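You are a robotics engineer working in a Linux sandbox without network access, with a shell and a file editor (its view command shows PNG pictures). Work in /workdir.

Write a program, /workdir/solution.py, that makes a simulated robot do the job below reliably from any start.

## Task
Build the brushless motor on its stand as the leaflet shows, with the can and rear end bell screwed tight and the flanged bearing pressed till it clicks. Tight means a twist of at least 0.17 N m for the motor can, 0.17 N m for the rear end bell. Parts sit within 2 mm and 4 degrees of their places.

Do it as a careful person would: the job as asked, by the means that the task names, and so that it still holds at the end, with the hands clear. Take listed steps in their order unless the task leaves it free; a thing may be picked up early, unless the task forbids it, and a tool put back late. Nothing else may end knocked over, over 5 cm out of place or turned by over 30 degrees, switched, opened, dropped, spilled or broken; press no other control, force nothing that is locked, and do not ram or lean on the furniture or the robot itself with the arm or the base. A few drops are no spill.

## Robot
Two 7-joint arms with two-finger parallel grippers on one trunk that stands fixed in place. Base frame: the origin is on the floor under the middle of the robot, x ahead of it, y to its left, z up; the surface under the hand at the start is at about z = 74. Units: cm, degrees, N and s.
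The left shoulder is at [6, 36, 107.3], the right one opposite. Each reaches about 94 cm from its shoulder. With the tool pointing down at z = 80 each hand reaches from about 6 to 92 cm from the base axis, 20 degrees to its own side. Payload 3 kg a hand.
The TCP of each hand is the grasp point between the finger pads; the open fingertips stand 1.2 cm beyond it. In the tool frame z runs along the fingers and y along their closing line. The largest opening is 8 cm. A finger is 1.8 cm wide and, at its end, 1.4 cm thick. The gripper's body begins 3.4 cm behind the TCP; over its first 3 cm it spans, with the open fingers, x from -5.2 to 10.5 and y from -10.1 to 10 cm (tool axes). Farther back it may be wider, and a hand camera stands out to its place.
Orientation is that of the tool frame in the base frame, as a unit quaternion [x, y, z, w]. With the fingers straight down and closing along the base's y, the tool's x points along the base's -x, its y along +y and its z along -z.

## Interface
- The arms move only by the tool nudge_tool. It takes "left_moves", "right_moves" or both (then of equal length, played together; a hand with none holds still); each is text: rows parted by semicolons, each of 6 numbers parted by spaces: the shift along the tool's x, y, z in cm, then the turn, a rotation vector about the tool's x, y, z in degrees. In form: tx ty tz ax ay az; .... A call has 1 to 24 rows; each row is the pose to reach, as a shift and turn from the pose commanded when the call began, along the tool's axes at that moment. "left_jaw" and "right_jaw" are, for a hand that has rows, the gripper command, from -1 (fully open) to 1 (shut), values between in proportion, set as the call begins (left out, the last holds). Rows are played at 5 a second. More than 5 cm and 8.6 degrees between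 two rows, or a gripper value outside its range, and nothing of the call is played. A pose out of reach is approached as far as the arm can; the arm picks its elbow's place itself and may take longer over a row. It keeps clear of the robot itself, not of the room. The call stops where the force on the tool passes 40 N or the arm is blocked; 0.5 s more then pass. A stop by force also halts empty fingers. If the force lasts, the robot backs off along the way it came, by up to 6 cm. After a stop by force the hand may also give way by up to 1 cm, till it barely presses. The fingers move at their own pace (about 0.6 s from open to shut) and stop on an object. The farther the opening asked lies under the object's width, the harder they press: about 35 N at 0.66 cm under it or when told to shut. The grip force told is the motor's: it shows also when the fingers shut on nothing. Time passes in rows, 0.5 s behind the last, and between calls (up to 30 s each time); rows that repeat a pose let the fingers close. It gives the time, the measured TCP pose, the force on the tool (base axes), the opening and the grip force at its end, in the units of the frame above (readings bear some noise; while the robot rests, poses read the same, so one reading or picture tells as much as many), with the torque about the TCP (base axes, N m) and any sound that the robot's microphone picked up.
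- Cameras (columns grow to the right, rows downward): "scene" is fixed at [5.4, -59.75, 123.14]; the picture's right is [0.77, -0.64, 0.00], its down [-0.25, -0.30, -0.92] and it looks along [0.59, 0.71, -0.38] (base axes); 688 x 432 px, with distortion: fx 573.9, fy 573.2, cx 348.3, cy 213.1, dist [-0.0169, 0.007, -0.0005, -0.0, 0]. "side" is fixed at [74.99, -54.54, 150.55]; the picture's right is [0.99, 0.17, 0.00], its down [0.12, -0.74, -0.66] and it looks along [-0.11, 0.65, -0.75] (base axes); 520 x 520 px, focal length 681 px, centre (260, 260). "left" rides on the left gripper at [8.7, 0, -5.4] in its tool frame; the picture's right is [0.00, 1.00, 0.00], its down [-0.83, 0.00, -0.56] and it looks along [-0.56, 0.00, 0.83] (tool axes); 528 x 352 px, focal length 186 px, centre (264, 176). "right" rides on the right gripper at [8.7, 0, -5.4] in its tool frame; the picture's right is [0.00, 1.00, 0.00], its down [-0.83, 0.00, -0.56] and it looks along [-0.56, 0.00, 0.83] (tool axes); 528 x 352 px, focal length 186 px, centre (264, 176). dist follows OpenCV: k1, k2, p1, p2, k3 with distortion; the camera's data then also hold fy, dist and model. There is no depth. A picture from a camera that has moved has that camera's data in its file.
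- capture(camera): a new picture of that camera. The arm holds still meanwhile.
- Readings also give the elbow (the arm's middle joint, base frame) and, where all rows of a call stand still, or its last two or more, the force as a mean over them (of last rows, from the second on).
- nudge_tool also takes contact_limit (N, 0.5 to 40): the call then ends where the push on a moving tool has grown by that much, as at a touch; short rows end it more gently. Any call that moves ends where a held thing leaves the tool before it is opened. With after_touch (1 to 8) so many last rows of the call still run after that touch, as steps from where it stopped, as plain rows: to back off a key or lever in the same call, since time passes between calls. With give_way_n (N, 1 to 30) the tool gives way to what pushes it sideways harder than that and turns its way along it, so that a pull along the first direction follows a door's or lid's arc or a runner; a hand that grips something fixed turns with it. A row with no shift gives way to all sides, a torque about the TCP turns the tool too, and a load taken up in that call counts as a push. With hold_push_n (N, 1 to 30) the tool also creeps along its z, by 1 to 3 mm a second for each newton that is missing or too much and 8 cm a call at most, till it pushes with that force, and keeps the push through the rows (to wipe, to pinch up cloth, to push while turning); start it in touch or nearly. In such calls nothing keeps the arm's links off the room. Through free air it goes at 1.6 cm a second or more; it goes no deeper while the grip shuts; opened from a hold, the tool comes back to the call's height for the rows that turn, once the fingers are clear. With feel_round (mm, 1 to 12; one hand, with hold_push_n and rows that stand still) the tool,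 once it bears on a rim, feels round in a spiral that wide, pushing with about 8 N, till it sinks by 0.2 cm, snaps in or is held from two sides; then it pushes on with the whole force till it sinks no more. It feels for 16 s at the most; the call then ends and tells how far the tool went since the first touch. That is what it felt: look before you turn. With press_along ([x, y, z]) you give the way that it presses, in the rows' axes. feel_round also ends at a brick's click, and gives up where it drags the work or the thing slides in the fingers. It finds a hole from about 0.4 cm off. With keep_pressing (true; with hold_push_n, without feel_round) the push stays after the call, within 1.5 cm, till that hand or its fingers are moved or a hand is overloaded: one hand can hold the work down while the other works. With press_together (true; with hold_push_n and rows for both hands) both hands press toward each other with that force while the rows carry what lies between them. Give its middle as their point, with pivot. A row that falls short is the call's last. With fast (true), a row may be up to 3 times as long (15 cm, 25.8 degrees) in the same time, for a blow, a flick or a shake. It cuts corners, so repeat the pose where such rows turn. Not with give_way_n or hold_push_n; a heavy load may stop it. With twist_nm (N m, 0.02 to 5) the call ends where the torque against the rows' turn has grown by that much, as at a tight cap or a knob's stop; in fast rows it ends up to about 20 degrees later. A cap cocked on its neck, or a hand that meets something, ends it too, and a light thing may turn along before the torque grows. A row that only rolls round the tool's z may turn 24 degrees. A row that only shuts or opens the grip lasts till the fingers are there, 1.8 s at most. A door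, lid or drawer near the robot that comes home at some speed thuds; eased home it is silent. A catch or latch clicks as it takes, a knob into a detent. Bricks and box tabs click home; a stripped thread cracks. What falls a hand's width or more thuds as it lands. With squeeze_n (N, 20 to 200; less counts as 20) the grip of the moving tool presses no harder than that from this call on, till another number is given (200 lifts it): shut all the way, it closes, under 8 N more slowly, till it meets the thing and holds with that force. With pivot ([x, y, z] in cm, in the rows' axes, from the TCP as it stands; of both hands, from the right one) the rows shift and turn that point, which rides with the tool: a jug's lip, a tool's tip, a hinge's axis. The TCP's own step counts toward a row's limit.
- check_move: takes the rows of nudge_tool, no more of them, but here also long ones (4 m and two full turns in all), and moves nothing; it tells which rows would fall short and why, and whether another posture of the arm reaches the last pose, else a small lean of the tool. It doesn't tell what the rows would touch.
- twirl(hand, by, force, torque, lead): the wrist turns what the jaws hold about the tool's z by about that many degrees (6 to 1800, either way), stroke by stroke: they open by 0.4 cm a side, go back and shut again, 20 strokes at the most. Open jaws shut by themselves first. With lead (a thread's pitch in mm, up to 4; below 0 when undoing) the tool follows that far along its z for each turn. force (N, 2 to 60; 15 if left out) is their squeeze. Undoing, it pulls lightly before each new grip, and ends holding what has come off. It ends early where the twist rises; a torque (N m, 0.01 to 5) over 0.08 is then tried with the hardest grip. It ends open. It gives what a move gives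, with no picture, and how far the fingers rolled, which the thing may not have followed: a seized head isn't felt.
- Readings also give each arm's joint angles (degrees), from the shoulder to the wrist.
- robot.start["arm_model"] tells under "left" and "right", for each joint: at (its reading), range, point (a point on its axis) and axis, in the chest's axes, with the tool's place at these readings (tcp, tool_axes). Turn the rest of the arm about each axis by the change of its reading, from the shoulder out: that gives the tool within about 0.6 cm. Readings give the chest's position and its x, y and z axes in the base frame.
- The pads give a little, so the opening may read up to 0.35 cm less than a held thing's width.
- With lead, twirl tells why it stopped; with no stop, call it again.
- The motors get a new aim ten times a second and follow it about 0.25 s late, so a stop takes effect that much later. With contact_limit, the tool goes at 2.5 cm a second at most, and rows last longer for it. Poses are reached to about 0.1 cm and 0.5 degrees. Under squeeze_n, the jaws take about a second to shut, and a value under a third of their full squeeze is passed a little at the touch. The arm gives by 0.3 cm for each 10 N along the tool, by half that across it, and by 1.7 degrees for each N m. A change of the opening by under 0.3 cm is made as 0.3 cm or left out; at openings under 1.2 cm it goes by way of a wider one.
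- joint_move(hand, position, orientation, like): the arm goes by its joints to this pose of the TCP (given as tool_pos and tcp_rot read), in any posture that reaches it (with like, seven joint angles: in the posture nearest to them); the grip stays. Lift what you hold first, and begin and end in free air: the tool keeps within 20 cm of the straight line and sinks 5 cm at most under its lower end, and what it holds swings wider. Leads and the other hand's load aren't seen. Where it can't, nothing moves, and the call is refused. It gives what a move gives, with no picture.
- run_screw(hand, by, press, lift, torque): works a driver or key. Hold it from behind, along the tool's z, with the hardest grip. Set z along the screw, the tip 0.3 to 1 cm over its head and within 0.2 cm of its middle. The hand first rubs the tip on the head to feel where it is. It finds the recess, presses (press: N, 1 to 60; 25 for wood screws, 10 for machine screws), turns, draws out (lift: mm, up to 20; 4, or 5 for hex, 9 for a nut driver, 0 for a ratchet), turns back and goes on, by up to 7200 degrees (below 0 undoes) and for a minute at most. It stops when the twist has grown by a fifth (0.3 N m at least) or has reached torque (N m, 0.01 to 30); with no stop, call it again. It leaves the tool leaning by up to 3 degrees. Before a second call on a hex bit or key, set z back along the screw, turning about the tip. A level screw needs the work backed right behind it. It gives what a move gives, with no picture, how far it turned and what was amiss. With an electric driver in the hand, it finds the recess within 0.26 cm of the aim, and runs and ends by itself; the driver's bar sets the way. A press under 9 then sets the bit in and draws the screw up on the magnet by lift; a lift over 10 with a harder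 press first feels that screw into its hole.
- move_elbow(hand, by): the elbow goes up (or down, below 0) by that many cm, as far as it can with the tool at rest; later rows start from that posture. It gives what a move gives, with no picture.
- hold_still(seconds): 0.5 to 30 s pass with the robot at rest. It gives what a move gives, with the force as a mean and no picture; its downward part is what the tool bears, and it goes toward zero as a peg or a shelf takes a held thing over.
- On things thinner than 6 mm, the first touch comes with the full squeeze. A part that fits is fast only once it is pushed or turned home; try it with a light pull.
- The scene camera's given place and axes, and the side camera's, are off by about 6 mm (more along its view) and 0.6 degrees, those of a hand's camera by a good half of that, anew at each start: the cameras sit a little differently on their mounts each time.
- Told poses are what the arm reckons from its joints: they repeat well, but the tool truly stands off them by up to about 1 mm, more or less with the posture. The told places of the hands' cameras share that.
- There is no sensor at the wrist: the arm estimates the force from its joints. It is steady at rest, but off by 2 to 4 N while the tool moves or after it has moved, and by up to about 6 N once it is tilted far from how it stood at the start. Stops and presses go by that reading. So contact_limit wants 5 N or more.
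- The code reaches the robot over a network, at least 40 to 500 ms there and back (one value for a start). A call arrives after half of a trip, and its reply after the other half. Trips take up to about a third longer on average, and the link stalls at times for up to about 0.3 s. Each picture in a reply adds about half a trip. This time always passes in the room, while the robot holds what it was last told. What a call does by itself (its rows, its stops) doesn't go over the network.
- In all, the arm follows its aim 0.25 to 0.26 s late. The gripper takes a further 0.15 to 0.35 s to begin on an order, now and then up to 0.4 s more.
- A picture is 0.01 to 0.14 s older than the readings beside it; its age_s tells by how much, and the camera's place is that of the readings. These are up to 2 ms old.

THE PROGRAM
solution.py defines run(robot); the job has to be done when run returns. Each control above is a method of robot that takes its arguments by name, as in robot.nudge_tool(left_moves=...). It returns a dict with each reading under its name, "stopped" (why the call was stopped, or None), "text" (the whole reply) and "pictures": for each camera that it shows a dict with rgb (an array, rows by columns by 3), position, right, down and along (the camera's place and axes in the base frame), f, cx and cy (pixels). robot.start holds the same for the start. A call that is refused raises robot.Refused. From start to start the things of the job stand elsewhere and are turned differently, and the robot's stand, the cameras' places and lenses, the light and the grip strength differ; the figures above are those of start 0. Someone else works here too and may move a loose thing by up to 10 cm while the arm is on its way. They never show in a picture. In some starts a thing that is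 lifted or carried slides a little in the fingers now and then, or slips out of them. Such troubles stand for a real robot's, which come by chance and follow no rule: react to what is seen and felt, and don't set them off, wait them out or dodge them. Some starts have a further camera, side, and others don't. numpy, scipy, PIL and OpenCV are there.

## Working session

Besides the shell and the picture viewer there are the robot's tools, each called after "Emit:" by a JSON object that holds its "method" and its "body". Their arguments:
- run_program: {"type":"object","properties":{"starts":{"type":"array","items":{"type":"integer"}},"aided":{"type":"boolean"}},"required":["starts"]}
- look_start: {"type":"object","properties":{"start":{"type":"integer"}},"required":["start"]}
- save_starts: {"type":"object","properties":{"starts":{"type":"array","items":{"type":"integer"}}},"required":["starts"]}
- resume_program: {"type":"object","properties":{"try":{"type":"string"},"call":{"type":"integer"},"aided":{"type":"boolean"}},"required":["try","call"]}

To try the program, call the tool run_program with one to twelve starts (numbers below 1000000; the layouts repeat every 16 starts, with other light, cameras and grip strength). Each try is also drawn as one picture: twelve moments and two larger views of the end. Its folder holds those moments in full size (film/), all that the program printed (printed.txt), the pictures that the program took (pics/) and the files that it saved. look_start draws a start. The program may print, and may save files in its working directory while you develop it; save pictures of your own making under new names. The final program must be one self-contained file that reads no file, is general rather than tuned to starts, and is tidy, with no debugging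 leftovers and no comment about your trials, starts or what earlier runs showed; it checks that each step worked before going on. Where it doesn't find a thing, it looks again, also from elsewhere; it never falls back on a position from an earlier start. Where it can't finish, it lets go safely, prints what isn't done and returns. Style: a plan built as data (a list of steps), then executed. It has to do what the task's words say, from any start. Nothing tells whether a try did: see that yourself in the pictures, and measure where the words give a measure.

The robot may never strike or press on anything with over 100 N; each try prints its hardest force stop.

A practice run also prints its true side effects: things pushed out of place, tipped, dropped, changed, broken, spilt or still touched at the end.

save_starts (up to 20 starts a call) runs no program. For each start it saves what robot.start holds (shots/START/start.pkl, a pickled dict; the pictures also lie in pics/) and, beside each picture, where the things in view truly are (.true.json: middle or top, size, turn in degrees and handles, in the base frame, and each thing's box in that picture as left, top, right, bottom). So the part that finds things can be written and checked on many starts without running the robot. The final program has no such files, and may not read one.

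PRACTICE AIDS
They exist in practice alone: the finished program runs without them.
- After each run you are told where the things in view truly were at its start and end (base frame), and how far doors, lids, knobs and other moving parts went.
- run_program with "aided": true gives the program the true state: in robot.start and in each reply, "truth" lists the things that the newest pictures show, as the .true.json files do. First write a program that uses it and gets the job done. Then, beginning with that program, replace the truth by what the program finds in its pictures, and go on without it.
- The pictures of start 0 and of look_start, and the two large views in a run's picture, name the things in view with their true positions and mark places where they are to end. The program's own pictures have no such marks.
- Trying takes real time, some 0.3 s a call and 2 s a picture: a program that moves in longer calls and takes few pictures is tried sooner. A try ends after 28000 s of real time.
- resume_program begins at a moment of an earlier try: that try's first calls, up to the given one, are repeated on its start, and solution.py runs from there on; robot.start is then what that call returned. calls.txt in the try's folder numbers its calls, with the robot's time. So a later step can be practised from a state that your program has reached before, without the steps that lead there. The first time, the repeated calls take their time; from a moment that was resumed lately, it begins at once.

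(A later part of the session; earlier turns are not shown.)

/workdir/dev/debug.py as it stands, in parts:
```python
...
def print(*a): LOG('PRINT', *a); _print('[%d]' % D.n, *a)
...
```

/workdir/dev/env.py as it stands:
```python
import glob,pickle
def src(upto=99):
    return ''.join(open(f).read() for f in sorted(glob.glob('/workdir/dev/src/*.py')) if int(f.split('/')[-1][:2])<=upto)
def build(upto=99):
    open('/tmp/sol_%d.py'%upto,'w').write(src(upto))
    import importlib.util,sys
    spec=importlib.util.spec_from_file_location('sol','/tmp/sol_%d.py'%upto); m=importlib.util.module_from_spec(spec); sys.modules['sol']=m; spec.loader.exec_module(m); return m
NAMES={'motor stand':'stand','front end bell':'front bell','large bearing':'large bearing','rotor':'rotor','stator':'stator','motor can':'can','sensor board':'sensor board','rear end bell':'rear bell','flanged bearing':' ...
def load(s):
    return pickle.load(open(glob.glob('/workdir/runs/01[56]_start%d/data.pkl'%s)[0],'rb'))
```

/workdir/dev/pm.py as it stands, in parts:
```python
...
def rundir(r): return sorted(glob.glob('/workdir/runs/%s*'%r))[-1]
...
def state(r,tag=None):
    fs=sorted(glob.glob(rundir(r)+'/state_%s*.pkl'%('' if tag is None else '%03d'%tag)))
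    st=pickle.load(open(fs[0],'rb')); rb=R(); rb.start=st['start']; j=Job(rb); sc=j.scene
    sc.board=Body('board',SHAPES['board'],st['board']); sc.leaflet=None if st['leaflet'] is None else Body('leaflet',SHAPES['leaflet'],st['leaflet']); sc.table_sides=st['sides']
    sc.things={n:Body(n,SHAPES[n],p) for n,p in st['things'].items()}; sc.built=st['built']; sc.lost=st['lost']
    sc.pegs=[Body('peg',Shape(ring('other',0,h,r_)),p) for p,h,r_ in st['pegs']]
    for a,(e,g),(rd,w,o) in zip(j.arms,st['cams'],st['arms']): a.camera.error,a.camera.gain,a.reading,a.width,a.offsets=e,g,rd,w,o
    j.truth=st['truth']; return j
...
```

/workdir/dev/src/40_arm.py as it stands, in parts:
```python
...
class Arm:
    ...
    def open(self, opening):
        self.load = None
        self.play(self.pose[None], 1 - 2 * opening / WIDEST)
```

```bash
cd /workdir/dev; cat src/35_*.py src/38_*.py
```

```text
# ---------------------------------------------------------------- finding things

class Evidence:
    """What some views say for each material, where nothing known is in the way."""
    coarse = 4

    def __init__(self, views):
        self.views = views
        self.likeness = [view.likeness() for view in views]
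        columns, rows = (np.arange(0, size, self.coarse) + self.coarse / 2 for size in views[0].size)
        self.pixels, self.rows = grid(rows, columns)[:, ::-1], len(rows)
        self.clear_to = [self._map(view.cast(self.pixels, view.hand)[0]) for view in views]
        self.random = np.random.default_rng(0)
        self.xs, self.ys = (np.arange(low, high, 0.4) for low, high in WORK_AREA)

    def _map(self, values):
        return cv2.erode(np.float32(values).reshape(self.rows, -1), np.ones((2, 2)))

    def explain(self, *bodies):
        """Take the pixels of known bodies out of the count."""
        for view, clear_to in zip(self.views, self.clear_to):
            clear_to *= self._map(view.cast(self.pixels, bodies)[0] == FAR)

    def screen(self, body):
        """Take what lies behind a body out of the count."""
        for view, clear_to in zip(self.views, self.clear_to):
            np.minimum(clear_to, self._map(view.cast(self.pixels, [body])[0]), out=clear_to)

    def confine(self, sides):
        """Take the pixels that look past the sides of the table out of the count."""
        for view, clear_to in zip(self.views, self.clear_to):
            ground = view.ground(self.pixels, TABLE_LEVEL)[:, :2]
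            clear_to *= self._map((ground @ sides[:, :2].T + sides[:, 2]).max(1) < -0.7)

    def table_sides(self):
        bare = cv2.erode(np.uint8(self.share("table", TABLE_LEVEL, 0.8) > 0.6), np.ones((5, 5)))
        return ConvexHull(grid(self.xs, self.ys)[bare.ravel() > 0]).equations - (0, 0, 0.8)

    def sample(self, number, points, *paints):
        """Where one view sees these points, and how well they match each of the paints there."""
        view = self.views[number]
        pixels, depth = view.project(points)
        column, row = np.moveaxis(np.clip(pixels.round(), 0, view.size - 1).astype(int), -1, 0)
        clear_to = self.clear_to[number][row // self.coarse, column // self.coarse]
        seen = np.float32(view.within(pixels) & (depth > 2) & (depth < clear_to))
        return seen, *(self.likeness[number][paint, row, column] * seen for paint in paints)

    def share(self, material, height, size):
        """A map of how much of a material the views see round each place on a level."""
        cells = grid(self.xs, self.ys, [height])
        seen, match = np.sum([self.sample(number, cells, MATERIALS.index(material))
                              for number in range(len(self.views))], 0).reshape(2, len(self.xs), -1)
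        return cv2.GaussianBlur(match, (0, 0), size / 0.4) / (cv2.GaussianBlur(seen, (0, 0), size / 0.4) + 0.3)

    def spots(self, materials, height, size, count):
        """The places on a level where all of these materials show best."""
        share = np.prod([self.share(material, height, size) for material in materials], 0)
        peaks = np.argwhere((share == cv2.dilate(share, np.ones((7, 7)))) & (share > 0.08 ** len(materials)))
        peaks = peaks[np.argsort(-share[tuple(peaks.T)])[:count]]
        return np.c_[self.xs[peaks[:, 0]], self.ys[peaks[:, 1]], np.full(len(peaks), height)]

    def score(self, pattern, poses, halo=0):
        """For each pose, how much of the pattern looks right, less what looks like the bare
        work top, and less what looks the same a halo's width beyond its outline."""
        skin, normals, paint = pattern
        points, normals = placed(poses, skin), normals @ np.swapaxes(poses[:, :3, :3], 1, 2)
        total = np.zeros(len(poses))
        for number, view in enumerate(self.views):
            sight = unit(view.eye - points)
            facing = (sight * normals).sum(-1)
            _, match, bare = self.sample(number, points, paint, MATERIALS.index("other"))
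            total += ((match - bare * (1 - match)) * np.maximum(facing, 0)).mean(1)
            if halo:
                beyond = points + halo * unit(normals - facing[..., None] * sight)
                total -= 0.5 * (self.sample(number, beyond, paint)[1] * (np.abs(facing) < 0.35)).mean(1)
        return total

    def climb(self, pattern, pose, spread, halo=0, count=48, rounds=7):
        """The best score and pose near a guess, by sampling ever closer round the best."""
        mean, spread = np.zeros(6), np.array(spread, float)
        for _ in range(rounds):
            twists = mean + spread * self.random.normal(size=(count, 6))
            twists[0] = mean
            poses = frame(pose[:3, 3] + twists[:, :3], turn(twists[:, 3:]) @ pose[:3, :3])
            scores = self.score(pattern, poses, halo)
            best = np.argsort(-scores)[:count // 6]
            mean, spread = twists[best].mean(0), 0.5 * (spread + twists[best].std(0))
        return scores[best[0]], poses[best[0]]


def pattern_of(shape, count=200):
    some = np.random.default_rng(0).permutation(len(shape.skin))[:count]
    return shape.skin[some], shape.normals[some], shape.paint[some]


def flat_pattern(**patches):
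    points = np.concatenate(list(patches.values()))
    paint = np.repeat([MATERIALS.index(name) for name in patches], [len(patch) for patch in patches.values()])
    return points, np.tile(UP, (len(points), 1)), paint


def best_of(found, least):
    score, pose = max(found, key=lambda pair: pair[0], default=(0, None))
    return pose if score > least else None


def find_board(views):
    evidence, shape = Evidence(views), SHAPES["board"]
    pattern = flat_pattern(board=shape.skin[shape.paint == MATERIALS.index("board")][::3])
    pose = best_of((evidence.climb(pattern, frame(spot, spun(yaw)), (3, 3, 0, 0, 0, 15), rounds=12)
                    for spot in evidence.spots(["board"], BOARD_LEVEL, 9, 2) for yaw in (0, 90)), 0.15)
    return None if pose is None else Body("board", shape, pose)


def find_leaflet(evidence, board):
    """The leaflet is paper that leans back from a strip of bare table beyond the board."""
    lean = frame(rotation=turn(LEAFLET_LEAN * Y))
    pattern = flat_pattern(
        paper=placed(lean, grid([0], np.arange(-20.5, 21), [0.5, 1.5, 3])),
        table=np.r_[grid([-0.5, -1.5], np.arange(-22.5, 23), [0]), grid([0.5, 1.5, 3], [-23, -22, 22, 23], [0])])
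    guesses = board.centre * (1, 1, 0) + grid([18, 24], [-12, 0, 12], [TABLE_LEVEL])
    pose = best_of((evidence.climb(pattern, frame(guess), (3, 6, 0, 0, 0, 4), 0, 90, 10) for guess in guesses), 0.2)
    return None if pose is None else Body("leaflet", SHAPES["leaflet"], pose @ lean)


def resting_poses(name):
    """Ways in which a thing can rest: its rotations, and the height of its middle."""
    shape = SHAPES[name]
    ways = [(spun(np.arange(0, 180, 15) if name in KEYED else [0]), 0.2 - shape.bottom)]
    if name in LONG:
        ways.append((spun(np.arange(0, 360, 20)) @ turn(90 * Y), shape.radius - 0.3))
    return ways


def guises(name, pose):
    """A pose, and those that colours alone hardly tell from it."""
    ends = [0] if name in ("stand", *REVERSIBLE) else [0, 180]
    spins = [0, 45, 90, 135] if name in KEYED else [0]
    return [pose @ frame(rotation=turn(end * X) @ spun(spin)) for end in ends for spin in spins]


def refine(views, body, others, doubt=0.3, reaches=(4, 3, 2, 1.5)):
    """Fit a resting body to the pictures.  One that is nearly upright is taken to be so,
    and one that is nearly level with the table, the board or a peg to stand on it."""
    fit(views, [([body], [doubt] * 3 + [8] * 3)], others, reaches=reaches)
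    upright = UP * np.sign(body.axis[2])
    if angle_between(body.axis, upright) < 3 + 20 / body.shape.extent ** 2:
        body.pose = frame(body.centre, turn(swing(body.axis, upright)) @ body.pose[:3, :3])
        levels = np.array([TABLE_LEVEL, BOARD_LEVEL, BOARD_LEVEL + PEGS.get(body.name, (0,))[0]])
        drop = min(body.foot - levels, key=abs)
        standing = abs(drop) < 0.3
        body.pose = shifted(body.pose, -drop * standing * UP)
        fit(views, [([body], [0.3, 0.3, 0.025 if standing else 0.2, 0.01, 0.01, 4])], others, reaches=(3, 2, 1.5))


def could_rest(body, others, slack):
    """Whether a body is neither in the air nor sunk into something."""
    hull = placed(body.pose, body.shape.hull)
    gap = min(other.gap(hull).min() for other in others)
    return -slack < gap < 0.9 + slack


def find(evidence, name, others, hints=()):
    """Search the views for a thing; None unless its colours and its edges are both there."""
    shape, pattern = SHAPES[name], pattern_of(SHAPES[name])
    halo, tilt = 0.3 + 0.15 * shape.radius, 1 if name == "stand" else 8
    guesses = list(hints)
    for rotations, height in resting_poses(name):
        for spot in evidence.spots(MARKS[name], BOARD_LEVEL + height, 0.6 * shape.radius, 7):
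            poses = frame(spot, rotations)
            guesses.append(poses[evidence.score(pattern, poses, halo).argmax()])
    spread = (0.4 + 0.15 * shape.radius,) * 2 + (0.35, tilt, tilt, 10)
    climbed = [evidence.climb(pattern, guess, spread, halo) for guess in guesses]
    climbed = [(score, pose) for score, pose in climbed if could_rest(Body(name, shape, pose), others, 1.0)]
    climbed.sort(key=lambda pair: -pair[0])
    found = []
    for score, pose in climbed[:3]:
        if score < 0.6 * climbed[0][0]:
            break
        views = [view for view in evidence.views if view.within(view.project(pose[:3, 3])[0], -30)]
        for guise in guises(name, pose) if views else ():
            body = Body(name, shape, guise)
            refine(views, body, others)
            share, length = agreement(views, body, others)
            if share > LEAST_AGREEMENT and length > 15 and could_rest(body, others, 0.5):
                likely = 0.3 if body.axis[2] < -0.7 and name not in REVERSIBLE else 1
                found.append((likely * score * length * (share - LEAST_AGREEMENT) ** 3, body))
    return best_of(found, 0)


class Scene:
    """Where everything is, as far as the pictures have shown."""

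    def __init__(self):
        self.table = Body("table", SHAPES["table"], frame((60, 0, TABLE_LEVEL)))
        self.board = self.leaflet = self.table_sides = None
        self.pegs, self.things, self.built = [], {}, ["stand"]
        self.lost, self.held = set(MARKS), set()
        self.stand_level = None

    @property
    def motor(self):
        """The stand and what has been built on it."""
        return [self.things[name] for name in self.built]

    def bodies(self, *but):
        fixed = [body for body in (self.table, self.board, self.leaflet) if body]
        return fixed + self.pegs + [body for name, body in self.things.items()
                                    if name not in (*self.lost, *self.held, *but)]

    def obstacles(self):
        """All bodies but those in the hands, the lost ones too where they were last seen."""
        return self.bodies() + [body for name, body in self.things.items() if name in self.lost]

    def map_out(self, views):
        """Calibrate the cameras on the board, and find the table's sides and the leaflet."""
        for camera in dict.fromkeys(view.camera for view in views):
            colours = [view.colour_at(placed(self.board.pose, grid(range(-12, 13), range(-19, 20), [0])))
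                       for view in views if view.camera is camera]
            camera.gain = np.float32(BOARD_COLOUR / np.mean(colours, 0))
        fit(views, [([self.board], BOARD_DOUBT)], [self.table], reaches=(10, 8, 6, 4, 3, 2), calibrate=True)
        evidence = Evidence(views)
        self.table_sides, self.leaflet = evidence.table_sides(), find_leaflet(evidence, self.board)

    def calibrate(self, views):
        free = [([body], [0.3, 0.3, 0.1] + [0.01 if abs(body.axis[2]) > 0.9999 else 4] * 2 + [4])
                for name, body in self.things.items() if name not in self.lost]
        fit(views, [([self.board], BOARD_DOUBT)] + free, self.bodies(), reaches=(3, 2, 1.5), calibrate=True)

    def check(self, views, *but):
        """Count as lost what the views should show plainly and do not."""
        for name, body in self.things.items():
            near = [view for view in views if np.linalg.norm(view.eye - body.centre) < 20 + 4 * body.shape.extent]
            if near and name not in (*but, *self.lost, *self.held, *self.built[1:]):
                trial = body.copy()
                fit(near, [([trial], [0.15] * 3 + [1] * 3)], self.bodies(name), reaches=(3, 2))
                share, length = agreement(near, trial, self.bodies(name))
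                if share < 0.65 * LEAST_AGREEMENT and length > 40:
                    self.lose(name)

    def lose(self, name):
        self.lost |= set(self.built) if name in self.built else {name}

    def seek(self, views):
        """Search the views for whatever is lost."""
        evidence = Evidence(views)
        evidence.confine(self.table_sides)
        evidence.explain(*[body for body in self.bodies() if body.shape.extent < 10])
        for name in [name for name in MARKS if name in self.lost and name not in self.built[1:]]:
            if self.leaflet:
                (evidence.screen if name in VIVID else evidence.explain)(self.leaflet)
            body = find(evidence, name, self.bodies(), self.places_on_motor(name))
            if body:
                evidence.explain(*self.enter(body))

    def places_on_motor(self, name):
        """Where a part may have come down if it fell over the motor."""
        if PARTS[name].onto not in set(self.built) - self.lost:
            return []
        return [shifted(self.seat(name, frame()), height * UP) for height in np.linspace(0, PARTS[name].entry, 3)]

    def enter(self, body):
        """Note where a thing was found; gives it, with what it bears or stands on."""
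        group = self.motor if body.name == "stand" and "stand" in self.things else [self.things.setdefault(body.name, body)]
        if body.name == "stand" and body.pose[:3, 0] @ group[0].pose[:3, 0] < 0:
            body.pose = body.pose @ frame(rotation=spun(180))
        carry(group, body.pose)
        if body.name == "stand":
            self.stand_level = body.centre[2]
        self.lost -= {member.name for member in group}
        holds, height, radius = PEGS.get(body.name, (None,) * 3)
        if height and body.axis[2] > 0.99 and abs(body.foot - BOARD_LEVEL - holds) < 0.2:
            peg = Shape(ring("other", 0, height, radius))
            self.pegs.append(Body("peg", peg, frame((*body.centre[:2], BOARD_LEVEL))))
            return group + self.pegs[-1:]
        return group

    def sight(self, views, name):
        """Refine a loose thing's pose from close by; whether the newest view has it there."""
        trial, others = self.things[name].copy(), self.bodies(name)
        refine(views, trial, others, doubt=0.2, reaches=(6, 4, 2, 1.5))
        share, length = agreement(views[-1:], trial, others)
        there = share > LEAST_AGREEMENT * (1 if len(views) == 1 else 0.7) and length > 15
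        if there:
            self.things[name].pose = trial.pose
        return there

    def sight_motor(self, views):
        """The same for the stand with all that is on it.  The stand's own glossy sides are
        too vague for this, so it goes by the parts, or at first by the stand's bore."""
        stand, *parts = motor = self.motor
        level = (self.stand_level - stand.centre[2]) * UP
        marks = [mark.copy() for mark in parts] or [Body("bore", SHAPES["bore"], stand.pose)]
        first, others = marks[0].pose, self.bodies(*self.built[1:])
        carry(marks, shifted(first, level))
        fit(views, [(marks, [0.3, 0.3, 0.05, 0.01, 0.01, 0.01])], others, reaches=(6, 4, 2, 1.5))
        shares, lengths = np.transpose([agreement(views[-1:], mark, others + marks) for mark in marks])
        there = shares @ lengths >= 0.4 * lengths.sum() or lengths.sum() < 12
        if there:
            carry(motor, shifted(stand.pose, marks[0].centre - first[:3, 3]))
        return there

    def seat(self, name, near):
        """The upright pose of a part in its seat that is turned most like another pose."""
        stand, part = self.things["stand"], PARTS[name]
        rotation = uprighted(near)[:3, :3]
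        if name in KEYED:
            rotation = spun(wrapped(heading(stand.pose[:3, 0]) - heading(rotation[:, 0]), 180)) @ rotation
        return frame((*self.things[part.onto].centre[:2], stand.centre[2] + part.seat), rotation)

    def in_seat(self, name):
        body = self.things[name]
        if name in REVERSIBLE and body.axis[2] < 0:
            body.pose = body.pose @ frame(rotation=turn(180 * X))
        miss = twist_between(self.seat(name, body.pose), body.pose)
        return np.linalg.norm(miss[:3]) < 0.25 and np.linalg.norm(miss[3:5]) < 4 and abs(miss[5]) < 6

    def sight_seated(self, views, name):
        """Whether a part that has just been let go sits in its place; if so, it counts as built in."""
        body = self.things[name]
        body.pose = self.seat(name, body.pose)
        if not self.sight_motor(views):
            self.lose("stand")
        body.pose = seat = self.seat(name, body.pose)
        fit(views, [([body], [0.1, 0.1, 0.1, 2, 2, 2])], self.bodies(), reaches=(4, 3, 2, 1.5))
        if agreement(views, body, self.bodies())[0] < LEAST_AGREEMENT:
            self.lose(name)
        elif self.in_seat(name):
            body.pose = seat
            self.built.append(name)
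        return name in self.built

    def sink(self, name, by=FAR):
        """Note that a part has gone deeper, at the most till it is home."""
        body, part = self.things[name], PARTS[name]
        left = body.centre[2] - (self.things["stand"].centre[2] + part.seat - part.run)
        body.pose = shifted(body.pose, -min(by, left) * UP)
```

```bash
cd /workdir/dev; cat debug.py pm.py lg.sh sum.py mk.py sub.py; nproc
```

```text
# ================= dev only
import pickle, time, traceback
np.set_printoptions(precision=2, suppress=True, linewidth=200)
_f = open('log.txt', 'w')
NAMES={'motor stand':'stand','front end bell':'front bell','large bearing':'large bearing','rotor':'rotor','stator':'stator','motor can':'can','sensor board':'sensor board','rear end bell':'rear bell','flanged bearing':'flanged bearing'}
class D: n=0; truth={}; t=0; job=None; views=[]
def LOG(*a): _f.write('%d ' % D.n + ' '.join(str(x) for x in a) + '\n'); _f.flush()
_print = print
def print(*a): LOG('PRINT', *a); _print('[%d]' % D.n, *a)
KNOWN=('time:','left_','right_','chest ','left joints allow','right joints allow')
class Proxy:
    def __init__(s, r): s.r=r; s.start=r.start; s.Refused=r.Refused
    def __getattr__(s, m):
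        def call(**kw):
            D.n += 1
            rep = getattr(s.r, m)(**kw)
            for t in rep.get('truth', []):
                if t['name'] in NAMES:
                    n=NAMES[t['name']]; D.truth[n] = t
            if m != 'capture':
                h = 'left' if 'left_moves' in kw else 'right'
                ex = ' | '.join(l for l in rep['text'].split('\n') if not l.startswith(KNOWN)).replace("the commanded pose now lies on the row's line, as far along as the tool got",'').replace('the force on the tool changed by as much as was asked','TOUCH')
                LOG('  .', h[0], 'rows', kw[h+'_moves'].count(';')+1, {k: (round(v,2) if isinstance(v,float) else v) for k, v in kw.items() if 'moves' not in k and k!='press_along'}, rep[h+'_tool_pos'], 'f', rep[h+'_ft_force'], 'mz', rep[h+'_moment'][2], 'w', rep[h+'_gripper_width'], 't', rep['time'], ex[:200])
            return rep
        return call
def err(name):
    b = D.job.scene.things.get(name); t = D.truth.get(name)
    if b is None: return name + ' unknown'
    s = '%s est %s tilt %.1f' % (name, b.centre, angle_between(b.axis, UP))
    if t: s += ' ERR %s true tilt %s' % (b.centre - t['centre'], t.get('tilt'))
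    return s
def dump(tag):
    j = D.job; sc = j.scene
    st = dict(things={n: b.pose for n, b in sc.things.items()}, built=sc.built, lost=sc.lost, board=sc.board and sc.board.pose, leaflet=sc.leaflet and sc.leaflet.pose, sides=sc.table_sides,
              pegs=[(p.pose, p.shape.top, p.shape.radius) for p in sc.pegs], cams=[(a.camera.error, a.camera.gain) for a in j.arms], arms=[(a.reading, a.width, a.offsets) for a in j.arms], truth=dict(D.truth),
              start={k: v for k, v in j.arms[0].robot.start.items() if k != 'pictures'})
    pickle.dump(st, open('state_%s.pkl' % tag, 'wb'))
def wrap(cls, name, after=None, before=None):
    fn = getattr(cls, name)
    def w(*a, **k):
        if before: before(*a, **k)
        r = fn(*a, **k)
        if after: after(r, *a, **k)
        return r
    setattr(cls, name, w); return w
def shares(views, bodies): return ['%.2f/%.0f' % agreement(views, b, D.job.scene.bodies()) for b in bodies]
def _look(v, arm):
    cv2.imwrite('v%03d.jpg' % D.n, v.rgb[:, :, ::-1], [1, 97]); D.view = v
    pickle.dump(dict(told=v.told, f=v.focal, middle=v.middle, width=arm.width, arm=arm.name, error=arm.camera.error, gain=arm.camera.gain, truth=dict(D.truth), things={n: b.pose for n, b in D.job.scene.things.items()}), open('v%03d.pkl' % D.n, 'wb'))
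wrap(Arm, 'look', _look)
wrap(Job, '__init__', lambda r, j, robot: setattr(D, 'job', j))
wrap(Scene, 'sight', lambda r, sc, v, n: LOG('sight', r, err(n), shares(v[-1:], [sc.things[n]])))
wrap(Scene, 'sight_motor', lambda r, sc, v: LOG('motor', r, err(sc.built[-1]), shares(v[-1:], sc.motor)))
wrap(Scene, 'sight_seated', lambda r, sc, v, n: LOG('SEATED', r, err(n), shares(v, [sc.things[n]]), D.truth.get(n, {}).get('centre')))
wrap(Scene, 'lose', lambda r, sc, n: LOG('LOST', n))
wrap(Scene, 'seek', lambda r, sc, v: LOG('seek: lost', sc.lost))
wrap(Job, 'sight_load', lambda r, j, a, v: LOG('load', err(a.load.name), 'hold', a.hold[:3, 3], shares([v], [v.load])))
wrap(Job, 'pick', None, lambda j, n, m: LOG('PICK', n, m.arm.name, 'pitch %.0f' % angle_between(m.grasp[:3, 2], -UP), 'lean %.0f' % angle_between((j.scene.things[n].pose @ m.symmetry @ m.grasp)[:3, 2], -UP), 'to', m.goal[:3, 3], m.to_seat))
_attempt = attempt
def attempt(robot, action, *a):
    LOG('=====', action.__name__, *a[1:], 'cpu %.0f' % time.process_time())
    ok = _attempt(robot, action, *a)
    if action.__name__ == 'survey':
        for n in MARKS: LOG('   ', err(n))
    if not ok or action.__name__ == 'survey': dump('%03d' % D.n)
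    return ok
_run = run
def run(robot):
    try: _run(Proxy(robot))
    except Exception:
        LOG(traceback.format_exc()); dump('crash'); raise
"""post-mortem helpers"""
from env import *
S=build(89); globals().update({k:v for k,v in vars(S).items() if k[:2]!="__"})
import sys,time,os
np.set_printoptions(precision=2,suppress=True,linewidth=200)
def rundir(r): return sorted(glob.glob('/workdir/runs/%s*'%r))[-1]
def view(r,n):
    d=pickle.load(open('%s/v%03d.pkl'%(rundir(r),n),'rb')); rgb=cv2.imread('%s/v%03d.jpg'%(rundir(r),n))[:,:,::-1].copy()
    c=Camera(); c.error,c.gain=d['error'],d['gain']; T=d['told']
    v=View(dict(rgb=rgb,position=T[:3,3],right=T[:3,0],down=T[:3,1],along=T[:3,2],f=d['f'],cx=d['middle'][0]+.5,cy=d['middle'][1]+.5),c,d['width']); v.d=d; return v
class R: pass
def state(r,tag=None):
    fs=sorted(glob.glob(rundir(r)+'/state_%s*.pkl'%('' if tag is None else '%03d'%tag)))
    st=pickle.load(open(fs[0],'rb')); rb=R(); rb.start=st['start']; j=Job(rb); sc=j.scene
    sc.board=Body('board',SHAPES['board'],st['board']); sc.leaflet=None if st['leaflet'] is None else Body('leaflet',SHAPES['leaflet'],st['leaflet']); sc.table_sides=st['sides']
    sc.things={n:Body(n,SHAPES[n],p) for n,p in st['things'].items()}; sc.built=st['built']; sc.lost=st['lost']
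    sc.pegs=[Body('peg',Shape(ring('other',0,h,r_)),p) for p,h,r_ in st['pegs']]
    for a,(e,g),(rd,w,o) in zip(j.arms,st['cams'],st['arms']): a.camera.error,a.camera.gain,a.reading,a.width,a.offsets=e,g,rd,w,o
    j.truth=st['truth']; return j
def at(j,v):
    for n,p in v.d['things'].items():
        j.scene.things.setdefault(n,Body(n,SHAPES[n],p)).pose=p
def overlay(v,bodies,others,around=None,half=70,zoom=3):
    c=v.project(around if around is not None else bodies[0].centre)[0].round().astype(int) if bodies or around is not None else np.array([264,176])
    x0,y0=np.clip(c-half,0,v.size-2*half)
    im=cv2.resize(v.rgb[y0:y0+2*half,x0:x0+2*half,::-1].copy(),None,fx=zoom,fy=zoom,interpolation=cv2.INTER_CUBIC)
    for b in bodies:
        pts,_,off,ln,cl=v.edge_offsets(b,others,2)
        for p,o,k in zip(v.project(pts)[0] if len(pts) else [],off,cl):
            q=((p-(x0,y0)+.5)*zoom).astype(int); cv2.circle(im,tuple(int(x) for x in q),1,(0,255,0) if abs(o)<1 and k>.3 else (0,0,255),-1)
    return im
def sheet(ims,cols=3):
    while len(ims)%cols: ims.append(np.zeros_like(ims[0]))
    cv2.imwrite('/workdir/v/a.png',np.vstack([np.hstack(ims[i:i+cols]) for i in range(0,len(ims),cols)]))
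#!/bin/sh
# usage: lg.sh run from to [all]
d=$(ls -d /workdir/runs/$1* | tail -1)
if [ -n "$4" ]; then awk -v a=$2 -v b=$3 '$1>=a && $1<=b' $d/log.txt; else awk -v a=$2 -v b=$3 '$1>=a && $1<=b && ($2!="." || /stopped|heard|feel_round|reach/)' $d/log.txt; fi | sed "s/stopped in row [0-9]* ([a-z]* hand)://; s/'//g; s/contact_limit/cl/; s/ true tilt/ tt/; s/  */ /g; s/ t [0-9.]* / /" | cut -c1-${W:-170}
"""summary of a batch of runs"""
import sys,glob,re
for d in sorted(glob.glob('/workdir/runs/%s*'%sys.argv[1])):
    try: L=open(d+'/log.txt').read().splitlines()
    except Exception: continue
    step=''; ev=[]; fmax=0
    for l in L:
        n=l.split()[0]
        if '=====' in l and 'recover' not in l: step=' '.join(l.split()[2:-2]).replace('put_in ','')
        if 'feel_round' in l: ev.append('%s:feel(%s)'%(n,step))
        if 'LOST' in l: ev.append('%s:lost(%s)'%(n,l.split('LOST ')[1]))
        if 'thud' in l or 'crack' in l: ev.append('%s:%s'%(n,'thud' if 'thud' in l else 'CRACK'))
        if 'reach' in l: ev.append('%s:reach'%n)
        if 'stopped' in l and 'TOUCH' not in l and 'torque' not in l: ev.append('%s:STOP'%n)
    print(d.split('/')[-1],' '.join(ev))
import sys; sys.path.insert(0,'/workdir/dev')
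from env import src
s=src()
if 'final' not in sys.argv: s+=open('/workdir/dev/debug.py').read()
compile(s,'solution.py','exec'); open('/workdir/solution.py','w').write(s); print(len(s.splitlines()),'lines')
def sub(f,a,b):
    import glob
    p=glob.glob('/workdir/dev/src/%s*'%f)[0]; s=open(p).read(); assert s.count(a)==1,(f,a,s.count(a)); open(p,'w').write(s.replace(a,b))
2
```

```bash
cd /workdir/dev; W=200 sh lg.sh 025_start0 120 152 all | tail -60; ls ../runs/025_start0 | head -5; ls ../runs/025_start0/film
```

```text
120 . r rows 1 {right_jaw: -1.0} [69.77, 0.33, 79.27] f [-1.0, 1.9, 0.4] mz 0.27 w 7.96 
121 . r rows 5 {} [69.76, 0.33, 85.29] f [-1.4, 1.2, 0.4] mz 0.04 w 7.96 
122 sight True can est [69.57 0.23 77.11] tilt 89.5 ERR [ 0.07 -0.07 -0.19] tt 90 [0.66/150]
122 PICK can left pitch 60 lean 29 to [69.72 4.61 77.94] False
123 . r rows 13 {right_jaw: -1.0} [59.2, -13.81, 103.96] f [0.4, 2.0, -0.2] mz 0.04 w 7.96 
124 . r rows 13 {right_jaw: -1.0} [40.04, -39.97, 104.04] f [0.6, 2.0, -0.7] mz 0.22 w 7.96 
125 . l rows 13 {left_jaw: -0.7} [63.48, 11.08, 103.91] f [-3.3, 0.7, -1.6] mz 0.23 w 6.78 
126 . l rows 13 {left_jaw: -0.7} [68.84, 4.45, 82.32] f [-3.0, 0.7, -2.4] mz 0.28 w 6.78 
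127 sight True can est [69.51 -0.1 77.34] tilt 90.1 ERR [ 0.01 -0.4 0.04] tt 90 [0.72/182]
128 . l rows 6 {cl: 8} [69.05, 2.73, 79.98] f [-2.9, 2.4, -1.7] mz 0.17 w 6.78 
129 sight True can est [69.52 -0.12 77.36] tilt 89.9 ERR [ 0.02 -0.42 0.06] tt 90 [0.58/208]
130 . l rows 7 {cl: 8} [69.33, 1.19, 77.4] f [-2.1, 1.5, -1.4] mz 0.12 w 6.78 
131 sight True can est [69.51 -0.05 77.35] tilt 89.7 ERR [ 0.01 -0.35 0.05] tt 90 [0.48/242]
132 . l rows 2 {} [69.25, 1.28, 77.3] f [-1.5, -0.1, -1.0] mz 0.16 w 6.78 
133 . l rows 2 {} [69.35, 1.2, 77.39] f [-1.6, -0.2, -2.0] mz 0.1 w 6.78 
134 . l rows 2 {} [69.31, 1.34, 77.4] f [-1.9, 0.3, -2.2] mz 0.15 w 6.78 
135 . l rows 1 {squeeze_n: 35, left_jaw: 1} [69.3, 1.33, 77.4] f [-1.6, 0.5, -1.9] mz 0.13 w 4.94 
136 . l rows 4 {} [69.3, 1.28, 79.37] f [-1.9, 0.6, -2.7] mz 0.11 w 4.94 
137 . l rows 20 {} [70.15, 4.39, 83.02] f [0.5, 0.4, -1.5] mz -0.01 w 4.94 the left forearm leant on something, up to 46 N | hardest press of base, trunk or arm so far: 46 N | stops so far: 1 | the ar
137 PRINT Trouble: the left arm did not get where it was going
137 ===== recover cpu 48
138 . l rows 6 {} [70.07, 4.39, 88.92] f [1.0, -2.4, -0.7] mz 0.15 w 4.94 the left forearm leant on something, up to 5 N | hardest press of base, trunk or arm so far: 46 N | stops so far: 1
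138 ===== put_in can cpu 48
139 . l rows 6 {} [69.78, 4.6, 83.02] f [-1.5, -1.2, -1.6] mz -0.1 w 4.94 the left forearm leant on something, up to 20 N | hardest press of base, trunk or arm so far: 46 N | stops so far: 2 | the arm
139 PRINT Trouble: the left arm did not get where it was going
139 ===== recover cpu 48
140 . l rows 6 {} [69.73, 4.63, 89.01] f [-0.6, 0.3, -2.9] mz -0.01 w 4.94 hardest press of base, trunk or arm so far: 46 N | stops so far: 2
140 ===== put_in can cpu 48
141 . l rows 6 {} [69.85, 4.62, 82.9] f [-1.1, 1.6, -0.7] mz -0.23 w 4.94 the left forearm leant on something, up to 21 N | hardest press of base, trunk or arm so far: 46 N | stops so far: 3 | the arm
141 PRINT Trouble: the left arm did not get where it was going
141 ===== recover cpu 48
142 . l rows 6 {} [69.81, 4.64, 88.94] f [-0.4, -1.0, -2.4] mz -0.2 w 4.94 hardest press of base, trunk or arm so far: 46 N | stops so far: 3
142 ===== put_in can cpu 48
143 . l rows 6 {} [69.83, 4.74, 82.89] f [0.0, -1.2, -1.8] mz 0.09 w 4.94 the left forearm leant on something, up to 22 N | hardest press of base, trunk or arm so far: 46 N | stops so far: 4 | the arm
143 PRINT Trouble: the left arm did not get where it was going
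143 ===== recover cpu 48
144 . l rows 6 {} [69.81, 4.71, 88.93] f [-0.9, -0.1, -1.7] mz -0.16 w 4.94 the left forearm leant on something, up to 5 N | hardest press of base, trunk or arm so far: 46 N | stops so far: 4
144 ===== put_in can cpu 48
145 . l rows 6 {} [69.91, 4.54, 82.45] f [0.5, 1.0, -2.5] mz 0.02 w 4.94 the left forearm leant on something, up to 32 N | hardest press of base, trunk or arm so far: 46 N | stops so far: 4
146 . l rows 2 {} [70.01, 4.5, 82.49] f [-1.4, 0.3, -2.1] mz -0.24 w 4.94 the left forearm leant on something, up to 44 N | hardest press of base, trunk or arm so far: 46 N | stops so far: 5 | the arm
146 PRINT Trouble: the left arm did not get where it was going
146 ===== recover cpu 48
147 . l rows 6 {} [70.0, 4.47, 88.38] f [-1.6, -1.7, -2.1] mz -0.08 w 4.94 the left forearm leant on something, up to 5 N | hardest press of base, trunk or arm so far: 46 N | stops so far: 5
147 ===== give_up cpu 48
148 . l rows 6 {} [69.85, 4.52, 82.26] f [-2.7, -1.7, -2.7] mz -0.06 w 4.94 the left forearm leant on something, up to 24 N | hardest press of base, trunk or arm so far: 46 N | stops so far: 5
149 load can est [69.85 4.35 80.98] tilt 0.3 ERR [-0.05 -0.15 -0.22] tt 1 hold [-1.12 0.01 0.62] [0.55/195]
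150 . l rows 4 {} [70.04, 4.36, 81.84] f [-1.0, -1.8, -1.1] mz 0.04 w 4.94 the left forearm leant on something, up to 47 N | hardest press of base, trunk or arm so far: 46 N | stops so far: 6 | the ar
150 PRINT Trouble: the left arm did not get where it was going
150 PRINT Not done: put on the motor can; screw the motor can tight; lay the sensor board on; put on the rear end bell; screw the rear end bell tight; put in the flanged bearing; press the flanged bea
calls.txt
film
film.png
log.txt
pics
00_0s.png
01_18s.png
02_33s.png
03_78s.png
04_95s.png
05_115s.png
06_130s.png
07_155s.png
08_185s.png
09_220s.png
10_247s.png
11_276s.png
```

View /workdir/runs/025_start0/film.png

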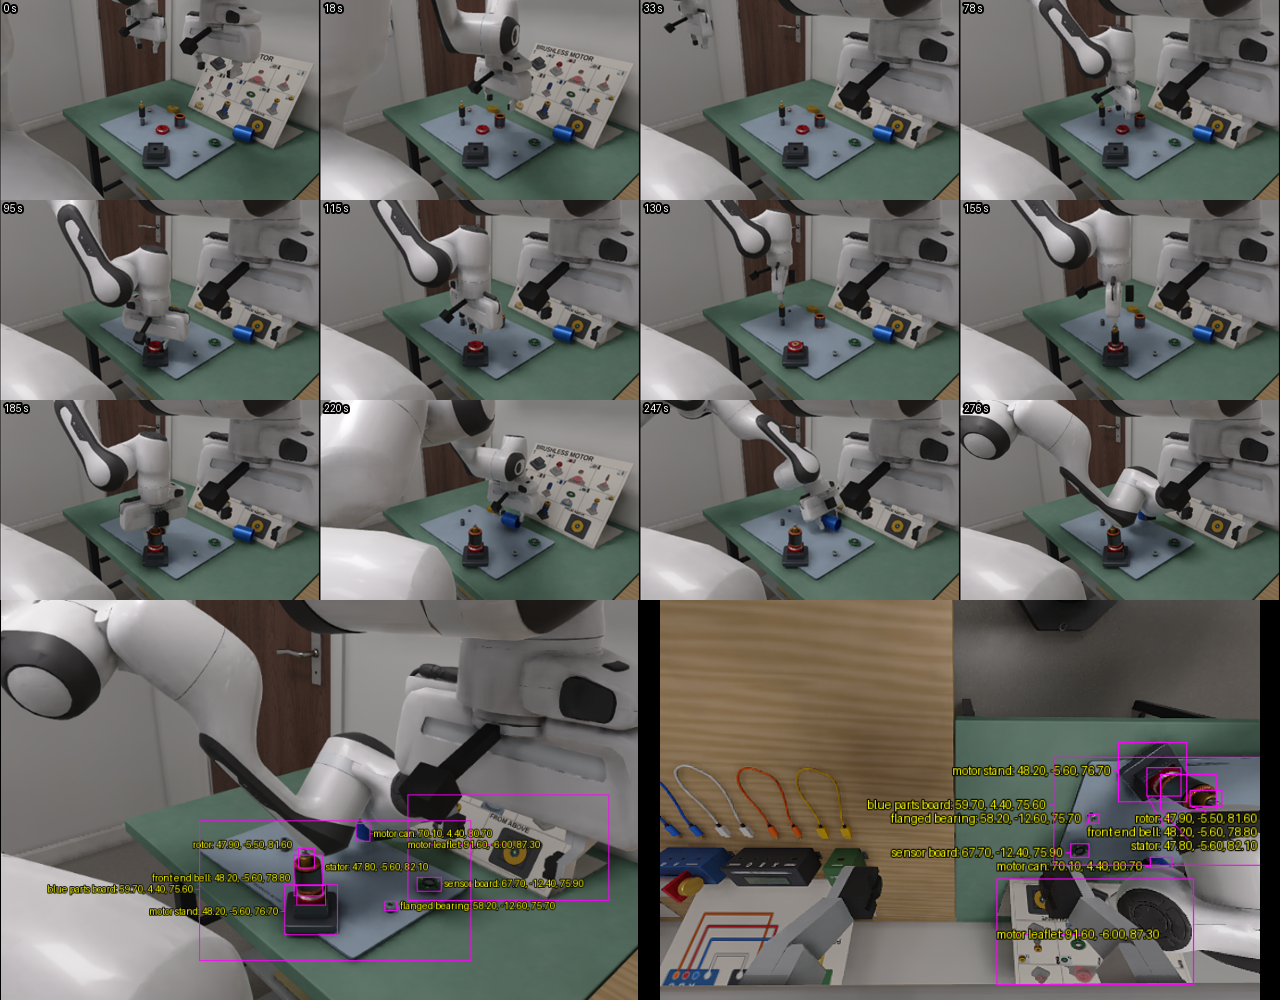

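```bash
cd /workdir/dev; python - <<'E'
from pm import *
j=state('025_start0',137)
a=j.arms[0]
print(a.reading); print(j.scene.things['stand'].centre)
st=pickle.load(open(rundir('025_start0')+'/state_137.pkl','rb'))['start']
m=st['arm_model']['left']
for k,v in m.items(): print(k,np.round(v,2) if not isinstance(v,str) else v)
E
sed -n 137,137p ../runs/025_start0/calls.txt | cut -c1-300
```

```text
[[ 0.24  0.86  0.45 70.15]
 [ 0.45 -0.5   0.73  4.39]
 [ 0.86  0.03 -0.51 83.02]
 [ 0.    0.    0.    1.  ]]
[48.28 -5.72 76.71]
at [  9.92  13.17   5.6  108.54  -1.49  58.33  16.13]
range [[-164.  164.]
 [ -99.   99.]
 [-164.  164.]
 [   6.  174.]
 [-164.  164.]
 [ -33.  179.]
 [-209.  119.]]
point [[ 6.   36.    0.  ]
 [ 6.   36.    0.  ]
 [13.09 34.76 30.77]
 [20.83 32.59 28.9 ]
 [56.44 22.49 15.78]
 [56.44 22.49 15.78]
 [64.9  20.04  5.08]]
axis [[ 0.    0.   -1.  ]
 [ 0.17  0.98  0.  ]
 [-0.22  0.04 -0.97]
 [ 0.27  0.96 -0.02]
 [-0.82  0.24  0.52]
 [ 0.28  0.96 -0.  ]
 [-0.    0.    1.  ]]
137 256.0 s nudge_toolTraceback (most recent call last):
  File "<stdin>", line 7, in <module>
    return _wrapfunc(a, 'round', decimals=decimals, out=out)
    return _wrapit(obj, method, *args, **kwds)
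    result = getattr(arr, method)(*args, **kwds)
numpy._core._exceptions._UFuncOutputCastingError: Cannot cast ufunc 'multiply' output from dtype('float64') to dtype('bool') with casting rule 'same_kind'
```

```bash
cd /workdir/dev; W=170 sh lg.sh 025_start2 95 165 all | cut -c1-150
```

```text
95 . l rows 2 {} [61.93, 28.31, 78.94] f [0.3, -1.5, -1.0] mz -0.12 w 5.76 
96 . l rows 2 {} [61.8, 28.23, 78.95] f [0.2, -1.1, -1.0] mz -0.16 w 5.76 
97 . l rows 2 {} [61.91, 28.27, 78.94] f [0.2, -1.1, -0.6] mz -0.19 w 5.76 
98 . l rows 1 {squeeze_n: 30, left_jaw: 1} [61.92, 28.31, 78.96] f [0.3, -0.3, 0.2] mz -0.08 w 4.01 
99 . l rows 4 {} [61.88, 28.27, 80.92] f [0.0, -0.7, -3.0] mz 0.07 w 3.94 
100 . l rows 17 {} [64.14, 1.32, 94.66] f [-0.6, -1.6, -2.5] mz -0.06 w 3.94 
101 motor True rotor est [64.17 1.4 81.61] tilt 0.0 ERR [0.07 0.1 0.01] tt 0 [0.66/117, 0.58/226, 0.69/2, 0.78/99]
101 load stator est [64.26 1.37 93.02] tilt 5.0 ERR [0.16 0.07 1.62] tt 1 hold [-0.02 0. 1.67] [0.14/154]
102 . l rows 7 {cl: 6} [63.96, 1.4, 91.55] f [0.1, 0.1, -1.5] mz 0.03 w 3.94 
103 motor True rotor est [64.14 1.43 81.62] tilt 0.0 ERR [0.04 0.13 0.02] tt 0 [0.66/116, 0.67/221, 0.46/15, 0.58/94]
103 load stator est [64.16 1.41 89.9 ] tilt 1.0 ERR [-0.04 0.11 1.6 ] tt 5 hold [0.03 0.01 1.69] [0.16/154]
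104 . l rows 7 {cl: 6} [63.89, 1.4, 88.45] f [0.4, 0.1, -3.3] mz -0.04 w 3.94 
105 . l rows 21 {cl: 6} [63.92, 1.43, 85.27] f [-1.5, 0.6, -2.1] mz -0.01 w 3.94 TOUCH; 
106 . l rows 8 {} [63.91, 1.51, 91.59] f [0.7, -0.9, -2.9] mz 0.2 w 3.94 
107 . l rows 4 {} [63.9, 1.43, 94.52] f [1.2, -1.7, -2.6] mz 0.06 w 3.94 
108 motor True rotor est [64.15 1.44 81.63] tilt 0.0 ERR [0.05 0.14 0.03] tt 0 [0.71/115, 0.59/219, 0.67/3, 0.85/108]
108 load stator est [64.1 1.45 92.81] tilt 0.0 ERR [0.1 0.15 1.51] tt 1 hold [0.07 0.02 1.74] [0.19/157]
109 . l rows 6 {cl: 6} [63.95, 1.42, 91.68] f [0.2, 1.2, -1.3] mz 0.13 w 3.94 
110 motor True rotor est [64.13 1.45 81.65] tilt 0.0 ERR [0.03 0.15 0.05] tt 0 [0.66/116, 0.65/222, 0.40/16, 0.59/95]
110 load stator est [64.11 1.47 89.92] tilt 1.1 ERR [0.01 0.17 1.52] tt 1 hold [0.14 0.02 1.78] [0.17/155]
111 . l rows 7 {cl: 6} [63.96, 1.36, 88.57] f [-0.3, -0.9, -3.4] mz 0.01 w 3.94 
112 . l rows 21 {cl: 6} [63.9, 1.42, 85.27] f [0.3, -0.9, -1.6] mz -0.07 w 3.94 TOUCH; 
113 . l rows 3 {hold_push_n: 7, feel_round: 3} [63.84, 1.27, 85.16] f [3.8, 0.4, 3.5] mz 0.01 w 3.93 the left tool went since the first touch: [-0.14,
114 . l rows 8 {cl: 6} [63.77, 1.35, 85.16] f [1.7, 0.9, -2.3] mz -0.03 w 3.93 TOUCH; 
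115 . l rows 8 {} [63.68, 1.26, 91.68] f [1.5, -0.3, -2.5] mz 0.09 w 3.93 
116 . l rows 5 {} [63.99, 1.43, 94.7] f [0.3, 0.1, -2.5] mz -0.03 w 3.93 
117 motor True rotor est [64.08 1.43 81.61] tilt 0.0 ERR [0.08 0.13 0.01] tt 0 [0.71/115, 0.60/224, 0.69/3, 0.81/110]
117 load stator est [64.17 1.45 92.96] tilt 1.5 ERR [0.07 0.15 1.36] tt 1 hold [0.11 0.02 1.76] [0.19/154]
118 . l rows 7 {cl: 6} [63.84, 1.47, 91.59] f [-0.6, -0.7, -1.5] mz 0.12 w 3.93 
119 motor True rotor est [64.08 1.43 81.62] tilt 0.0 ERR [0.08 0.13 0.02] tt 0 [0.68/117, 0.67/223, 0.39/21, 0.65/97]
119 load stator est [64.09 1.43 89.83] tilt 1.2 ERR [-0.01 0.13 1.33] tt 2 hold [ 0.09 -0.01 1.79] [0.18/154]
120 . l rows 7 {cl: 6} [63.83, 1.43, 88.67] f [-0.7, 1.9, -2.6] mz -0.1 w 3.93 
121 . l rows 2 {} [63.73, 1.46, 88.58] f [-0.5, 1.4, -2.8] mz 0.03 w 3.93 
122 . l rows 2 {} [63.76, 1.57, 88.69] f [-0.8, 0.0, -3.4] mz -0.01 w 3.93 
123 . l rows 2 {} [63.85, 1.44, 88.72] f [-0.9, 0.6, -3.2] mz -0.26 w 3.93 
124 . l rows 22 {cl: 6} [63.79, 1.4, 85.17] f [-0.6, -0.6, -2.7] mz 0.0 w 3.93 TOUCH; 
125 . l rows 3 {hold_push_n: 7, feel_round: 5} [63.93, 1.0, 85.0] f [3.8, 7.6, 4.9] mz -0.06 w 3.94 the left tool went since the first touch: [0.07, -
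126 . l rows 7 {cl: 6} [63.93, 1.03, 85.01] f [1.8, 0.9, -1.1] mz -0.28 w 3.94 TOUCH; 
127 . l rows 8 {} [63.88, 1.02, 91.6] f [-0.6, 0.5, -1.4] mz -0.06 w 3.94 
127 PRINT Trouble: the stator does not go in
127 ===== recover cpu 37
127 ===== put_in stator cpu 37
128 . l rows 5 {} [63.79, 1.42, 94.71] f [1.3, -1.3, -3.0] mz -0.17 w 3.94 
129 motor True rotor est [64.08 1.36 81.62] tilt 0.0 ERR [-0.02 0.16 0.02] tt 0 [0.70/116, 0.62/218, 0.52/5, 0.81/106]
129 load stator est [63.98 1.45 92.92] tilt 1.5 ERR [0.08 0.05 1.12] tt 2 hold [0.22 0.01 1.8 ] [0.20/161]
130 . l rows 7 {cl: 6} [63.88, 1.38, 91.71] f [-1.8, 1.8, -3.4] mz -0.07 w 3.94 
131 motor True rotor est [64.06 1.37 81.61] tilt 0.0 ERR [-0.04 0.17 0.01] tt 0 [0.63/116, 0.64/229, 0.58/23, 0.71/105]
131 load stator est [64.07 1.41 89.91] tilt 1.0 ERR [-0.03 0.11 1.11] tt 1 hold [0.26 0.03 1.8 ] [0.19/162]
132 . l rows 7 {cl: 6} [63.81, 1.29, 88.63] f [-0.4, 0.5, -2.0] mz 0.05 w 3.94 
133 . l rows 21 {cl: 6} [63.9, 1.38, 84.95] f [-0.8, 1.0, -2.1] mz 0.08 w 3.94 TOUCH; 
134 . l rows 8 {} [63.85, 1.39, 91.72] f [-0.1, 1.2, -3.4] mz -0.21 w 3.94 
135 . l rows 4 {} [63.89, 1.41, 94.73] f [0.5, 0.2, -2.9] mz -0.22 w 3.94 
136 motor True rotor est [64.05 1.41 81.61] tilt 0.0 ERR [-0.05 0.21 0.01] tt 0 [0.66/116, 0.62/224, 0.49/10, 0.84/121]
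136 load stator est [64.04 1.46 92.94] tilt 1.9 ERR [-0.06 0.16 1.14] tt 1 hold [0.33 0.03 1.77] [0.16/164]
137 . l rows 7 {cl: 6} [63.83, 1.38, 91.69] f [0.1, -1.6, -2.1] mz 0.12 w 3.94 
138 motor True rotor est [64.05 1.41 81.62] tilt 0.0 ERR [-0.05 0.21 0.02] tt 0 [0.67/116, 0.68/230, 0.68/27, 0.72/111]
138 load stator est [63.67 1.6 89.68] tilt 8.6 ERR [-0.43 0.4 0.88] tt 2 hold [0.78 0.04 1.88] [0.20/133]
139 . l rows 6 {cl: 6} [63.89, 1.32, 89.33] f [0.2, 0.4, -3.1] mz -0.15 w 3.94 TOUCH; 
140 . l rows 2 {} [63.93, 1.29, 89.41] f [0.0, 0.8, -3.7] mz -0.28 w 3.94 
141 . l rows 2 {} [63.92, 1.4, 89.31] f [0.1, 0.5, -3.1] mz -0.33 w 3.94 
142 . l rows 2 {} [64.02, 1.25, 89.32] f [0.1, 1.0, -3.2] mz -0.14 w 3.94 
143 . l rows 23 {cl: 6} [63.94, 1.36, 84.94] f [-0.9, 1.1, -2.5] mz -0.31 w 3.94 TOUCH; 
144 . l rows 3 {hold_push_n: 7, feel_round: 3} [64.14, 1.39, 84.95] f [-4.5, 3.5, 7.2] mz -0.27 w 3.94 the left tool went since the first touch: [0.16
145 . l rows 6 {cl: 6} [64.18, 1.41, 84.97] f [-3.8, 2.4, 1.7] mz -0.09 w 3.94 TOUCH; 
146 . l rows 8 {} [64.19, 1.26, 91.91] f [0.4, -0.1, -2.8] mz -0.26 w 3.94 
147 . l rows 5 {} [63.95, 1.39, 94.95] f [-1.2, 0.1, -3.9] mz -0.06 w 3.94 
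148 motor True rotor est [64.15 1.42 81.64] tilt 0.0 ERR [-0.05 0.12 0.04] tt 0 [0.86/117, 0.74/247, 0.85/24, 0.81/129]
148 load stator est [63.7 1.66 92.74] tilt 7.8 ERR [-0.5 0.46 0.74] tt 1 hold [1.23 0.06 1.89] [0.26/156]
149 . l rows 6 {cl: 6} [64.16, 1.26, 92.23] f [-0.3, 1.5, -3.6] mz -0.3 w 3.94 
150 motor True rotor est [64.15 1.44 81.62] tilt 0.0 ERR [-0.05 0.14 0.02] tt 0 [0.71/84, 0.79/236, 0.94/43, 0.81/132]
150 load stator est [64.11 1.43 89.92] tilt 1.1 ERR [-0.69 0.53 0.52] tt 6 hold [1.33 0.07 1.91] [0.28/157]
151 . l rows 7 {cl: 6} [64.15, 1.2, 90.91] f [-2.6, 0.7, -2.5] mz -0.11 w 3.94 TOUCH; 
152 . l rows 2 {} [64.2, 1.35, 90.93] f [-3.1, 0.8, -2.4] mz -0.17 w 3.94 
153 . l rows 2 {} [64.21, 1.34, 90.89] f [-2.9, 1.2, -1.5] mz -0.23 w 3.94 
154 . l rows 14 {cl: 6} [64.26, 1.31, 90.8] f [-2.4, 0.9, -2.2] mz 0.02 w 3.94 TOUCH; 
155 . l rows 3 {hold_push_n: 7, feel_round: 5} [64.05, 1.36, 84.95] f [-1.7, 1.6, -2.2] mz -0.15 w 3.94 the left tool went since the first touch: [-0.
156 . l rows 5 {cl: 6} [64.04, 1.37, 84.95] f [-1.5, 1.6, -2.5] mz -0.18 w 3.94 TOUCH; 
157 . l rows 9 {} [64.07, 1.41, 92.25] f [-1.0, 0.5, -2.8] mz -0.08 w 3.94 
157 PRINT Trouble: the stator does not go in
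157 ===== recover cpu 39
157 ===== put_in stator cpu 39
157 PRINT Trouble: the left arm has no clear way
157 ===== recover cpu 40
157 ===== put_in stator cpu 40
157 PRINT Trouble: the left arm has no clear way
157 ===== recover cpu 40
157 ===== put_in stator cpu 40
157 PRINT Trouble: the left arm has no clear way
157 ===== recover cpu 41
157 ===== give_up cpu 41
157 PRINT Trouble: the left arm has no clear way
157 PRINT Not done: lower the stator over it; put on the motor can; screw the motor can tight; lay the sensor board on; put on the rear end bell; scre
```

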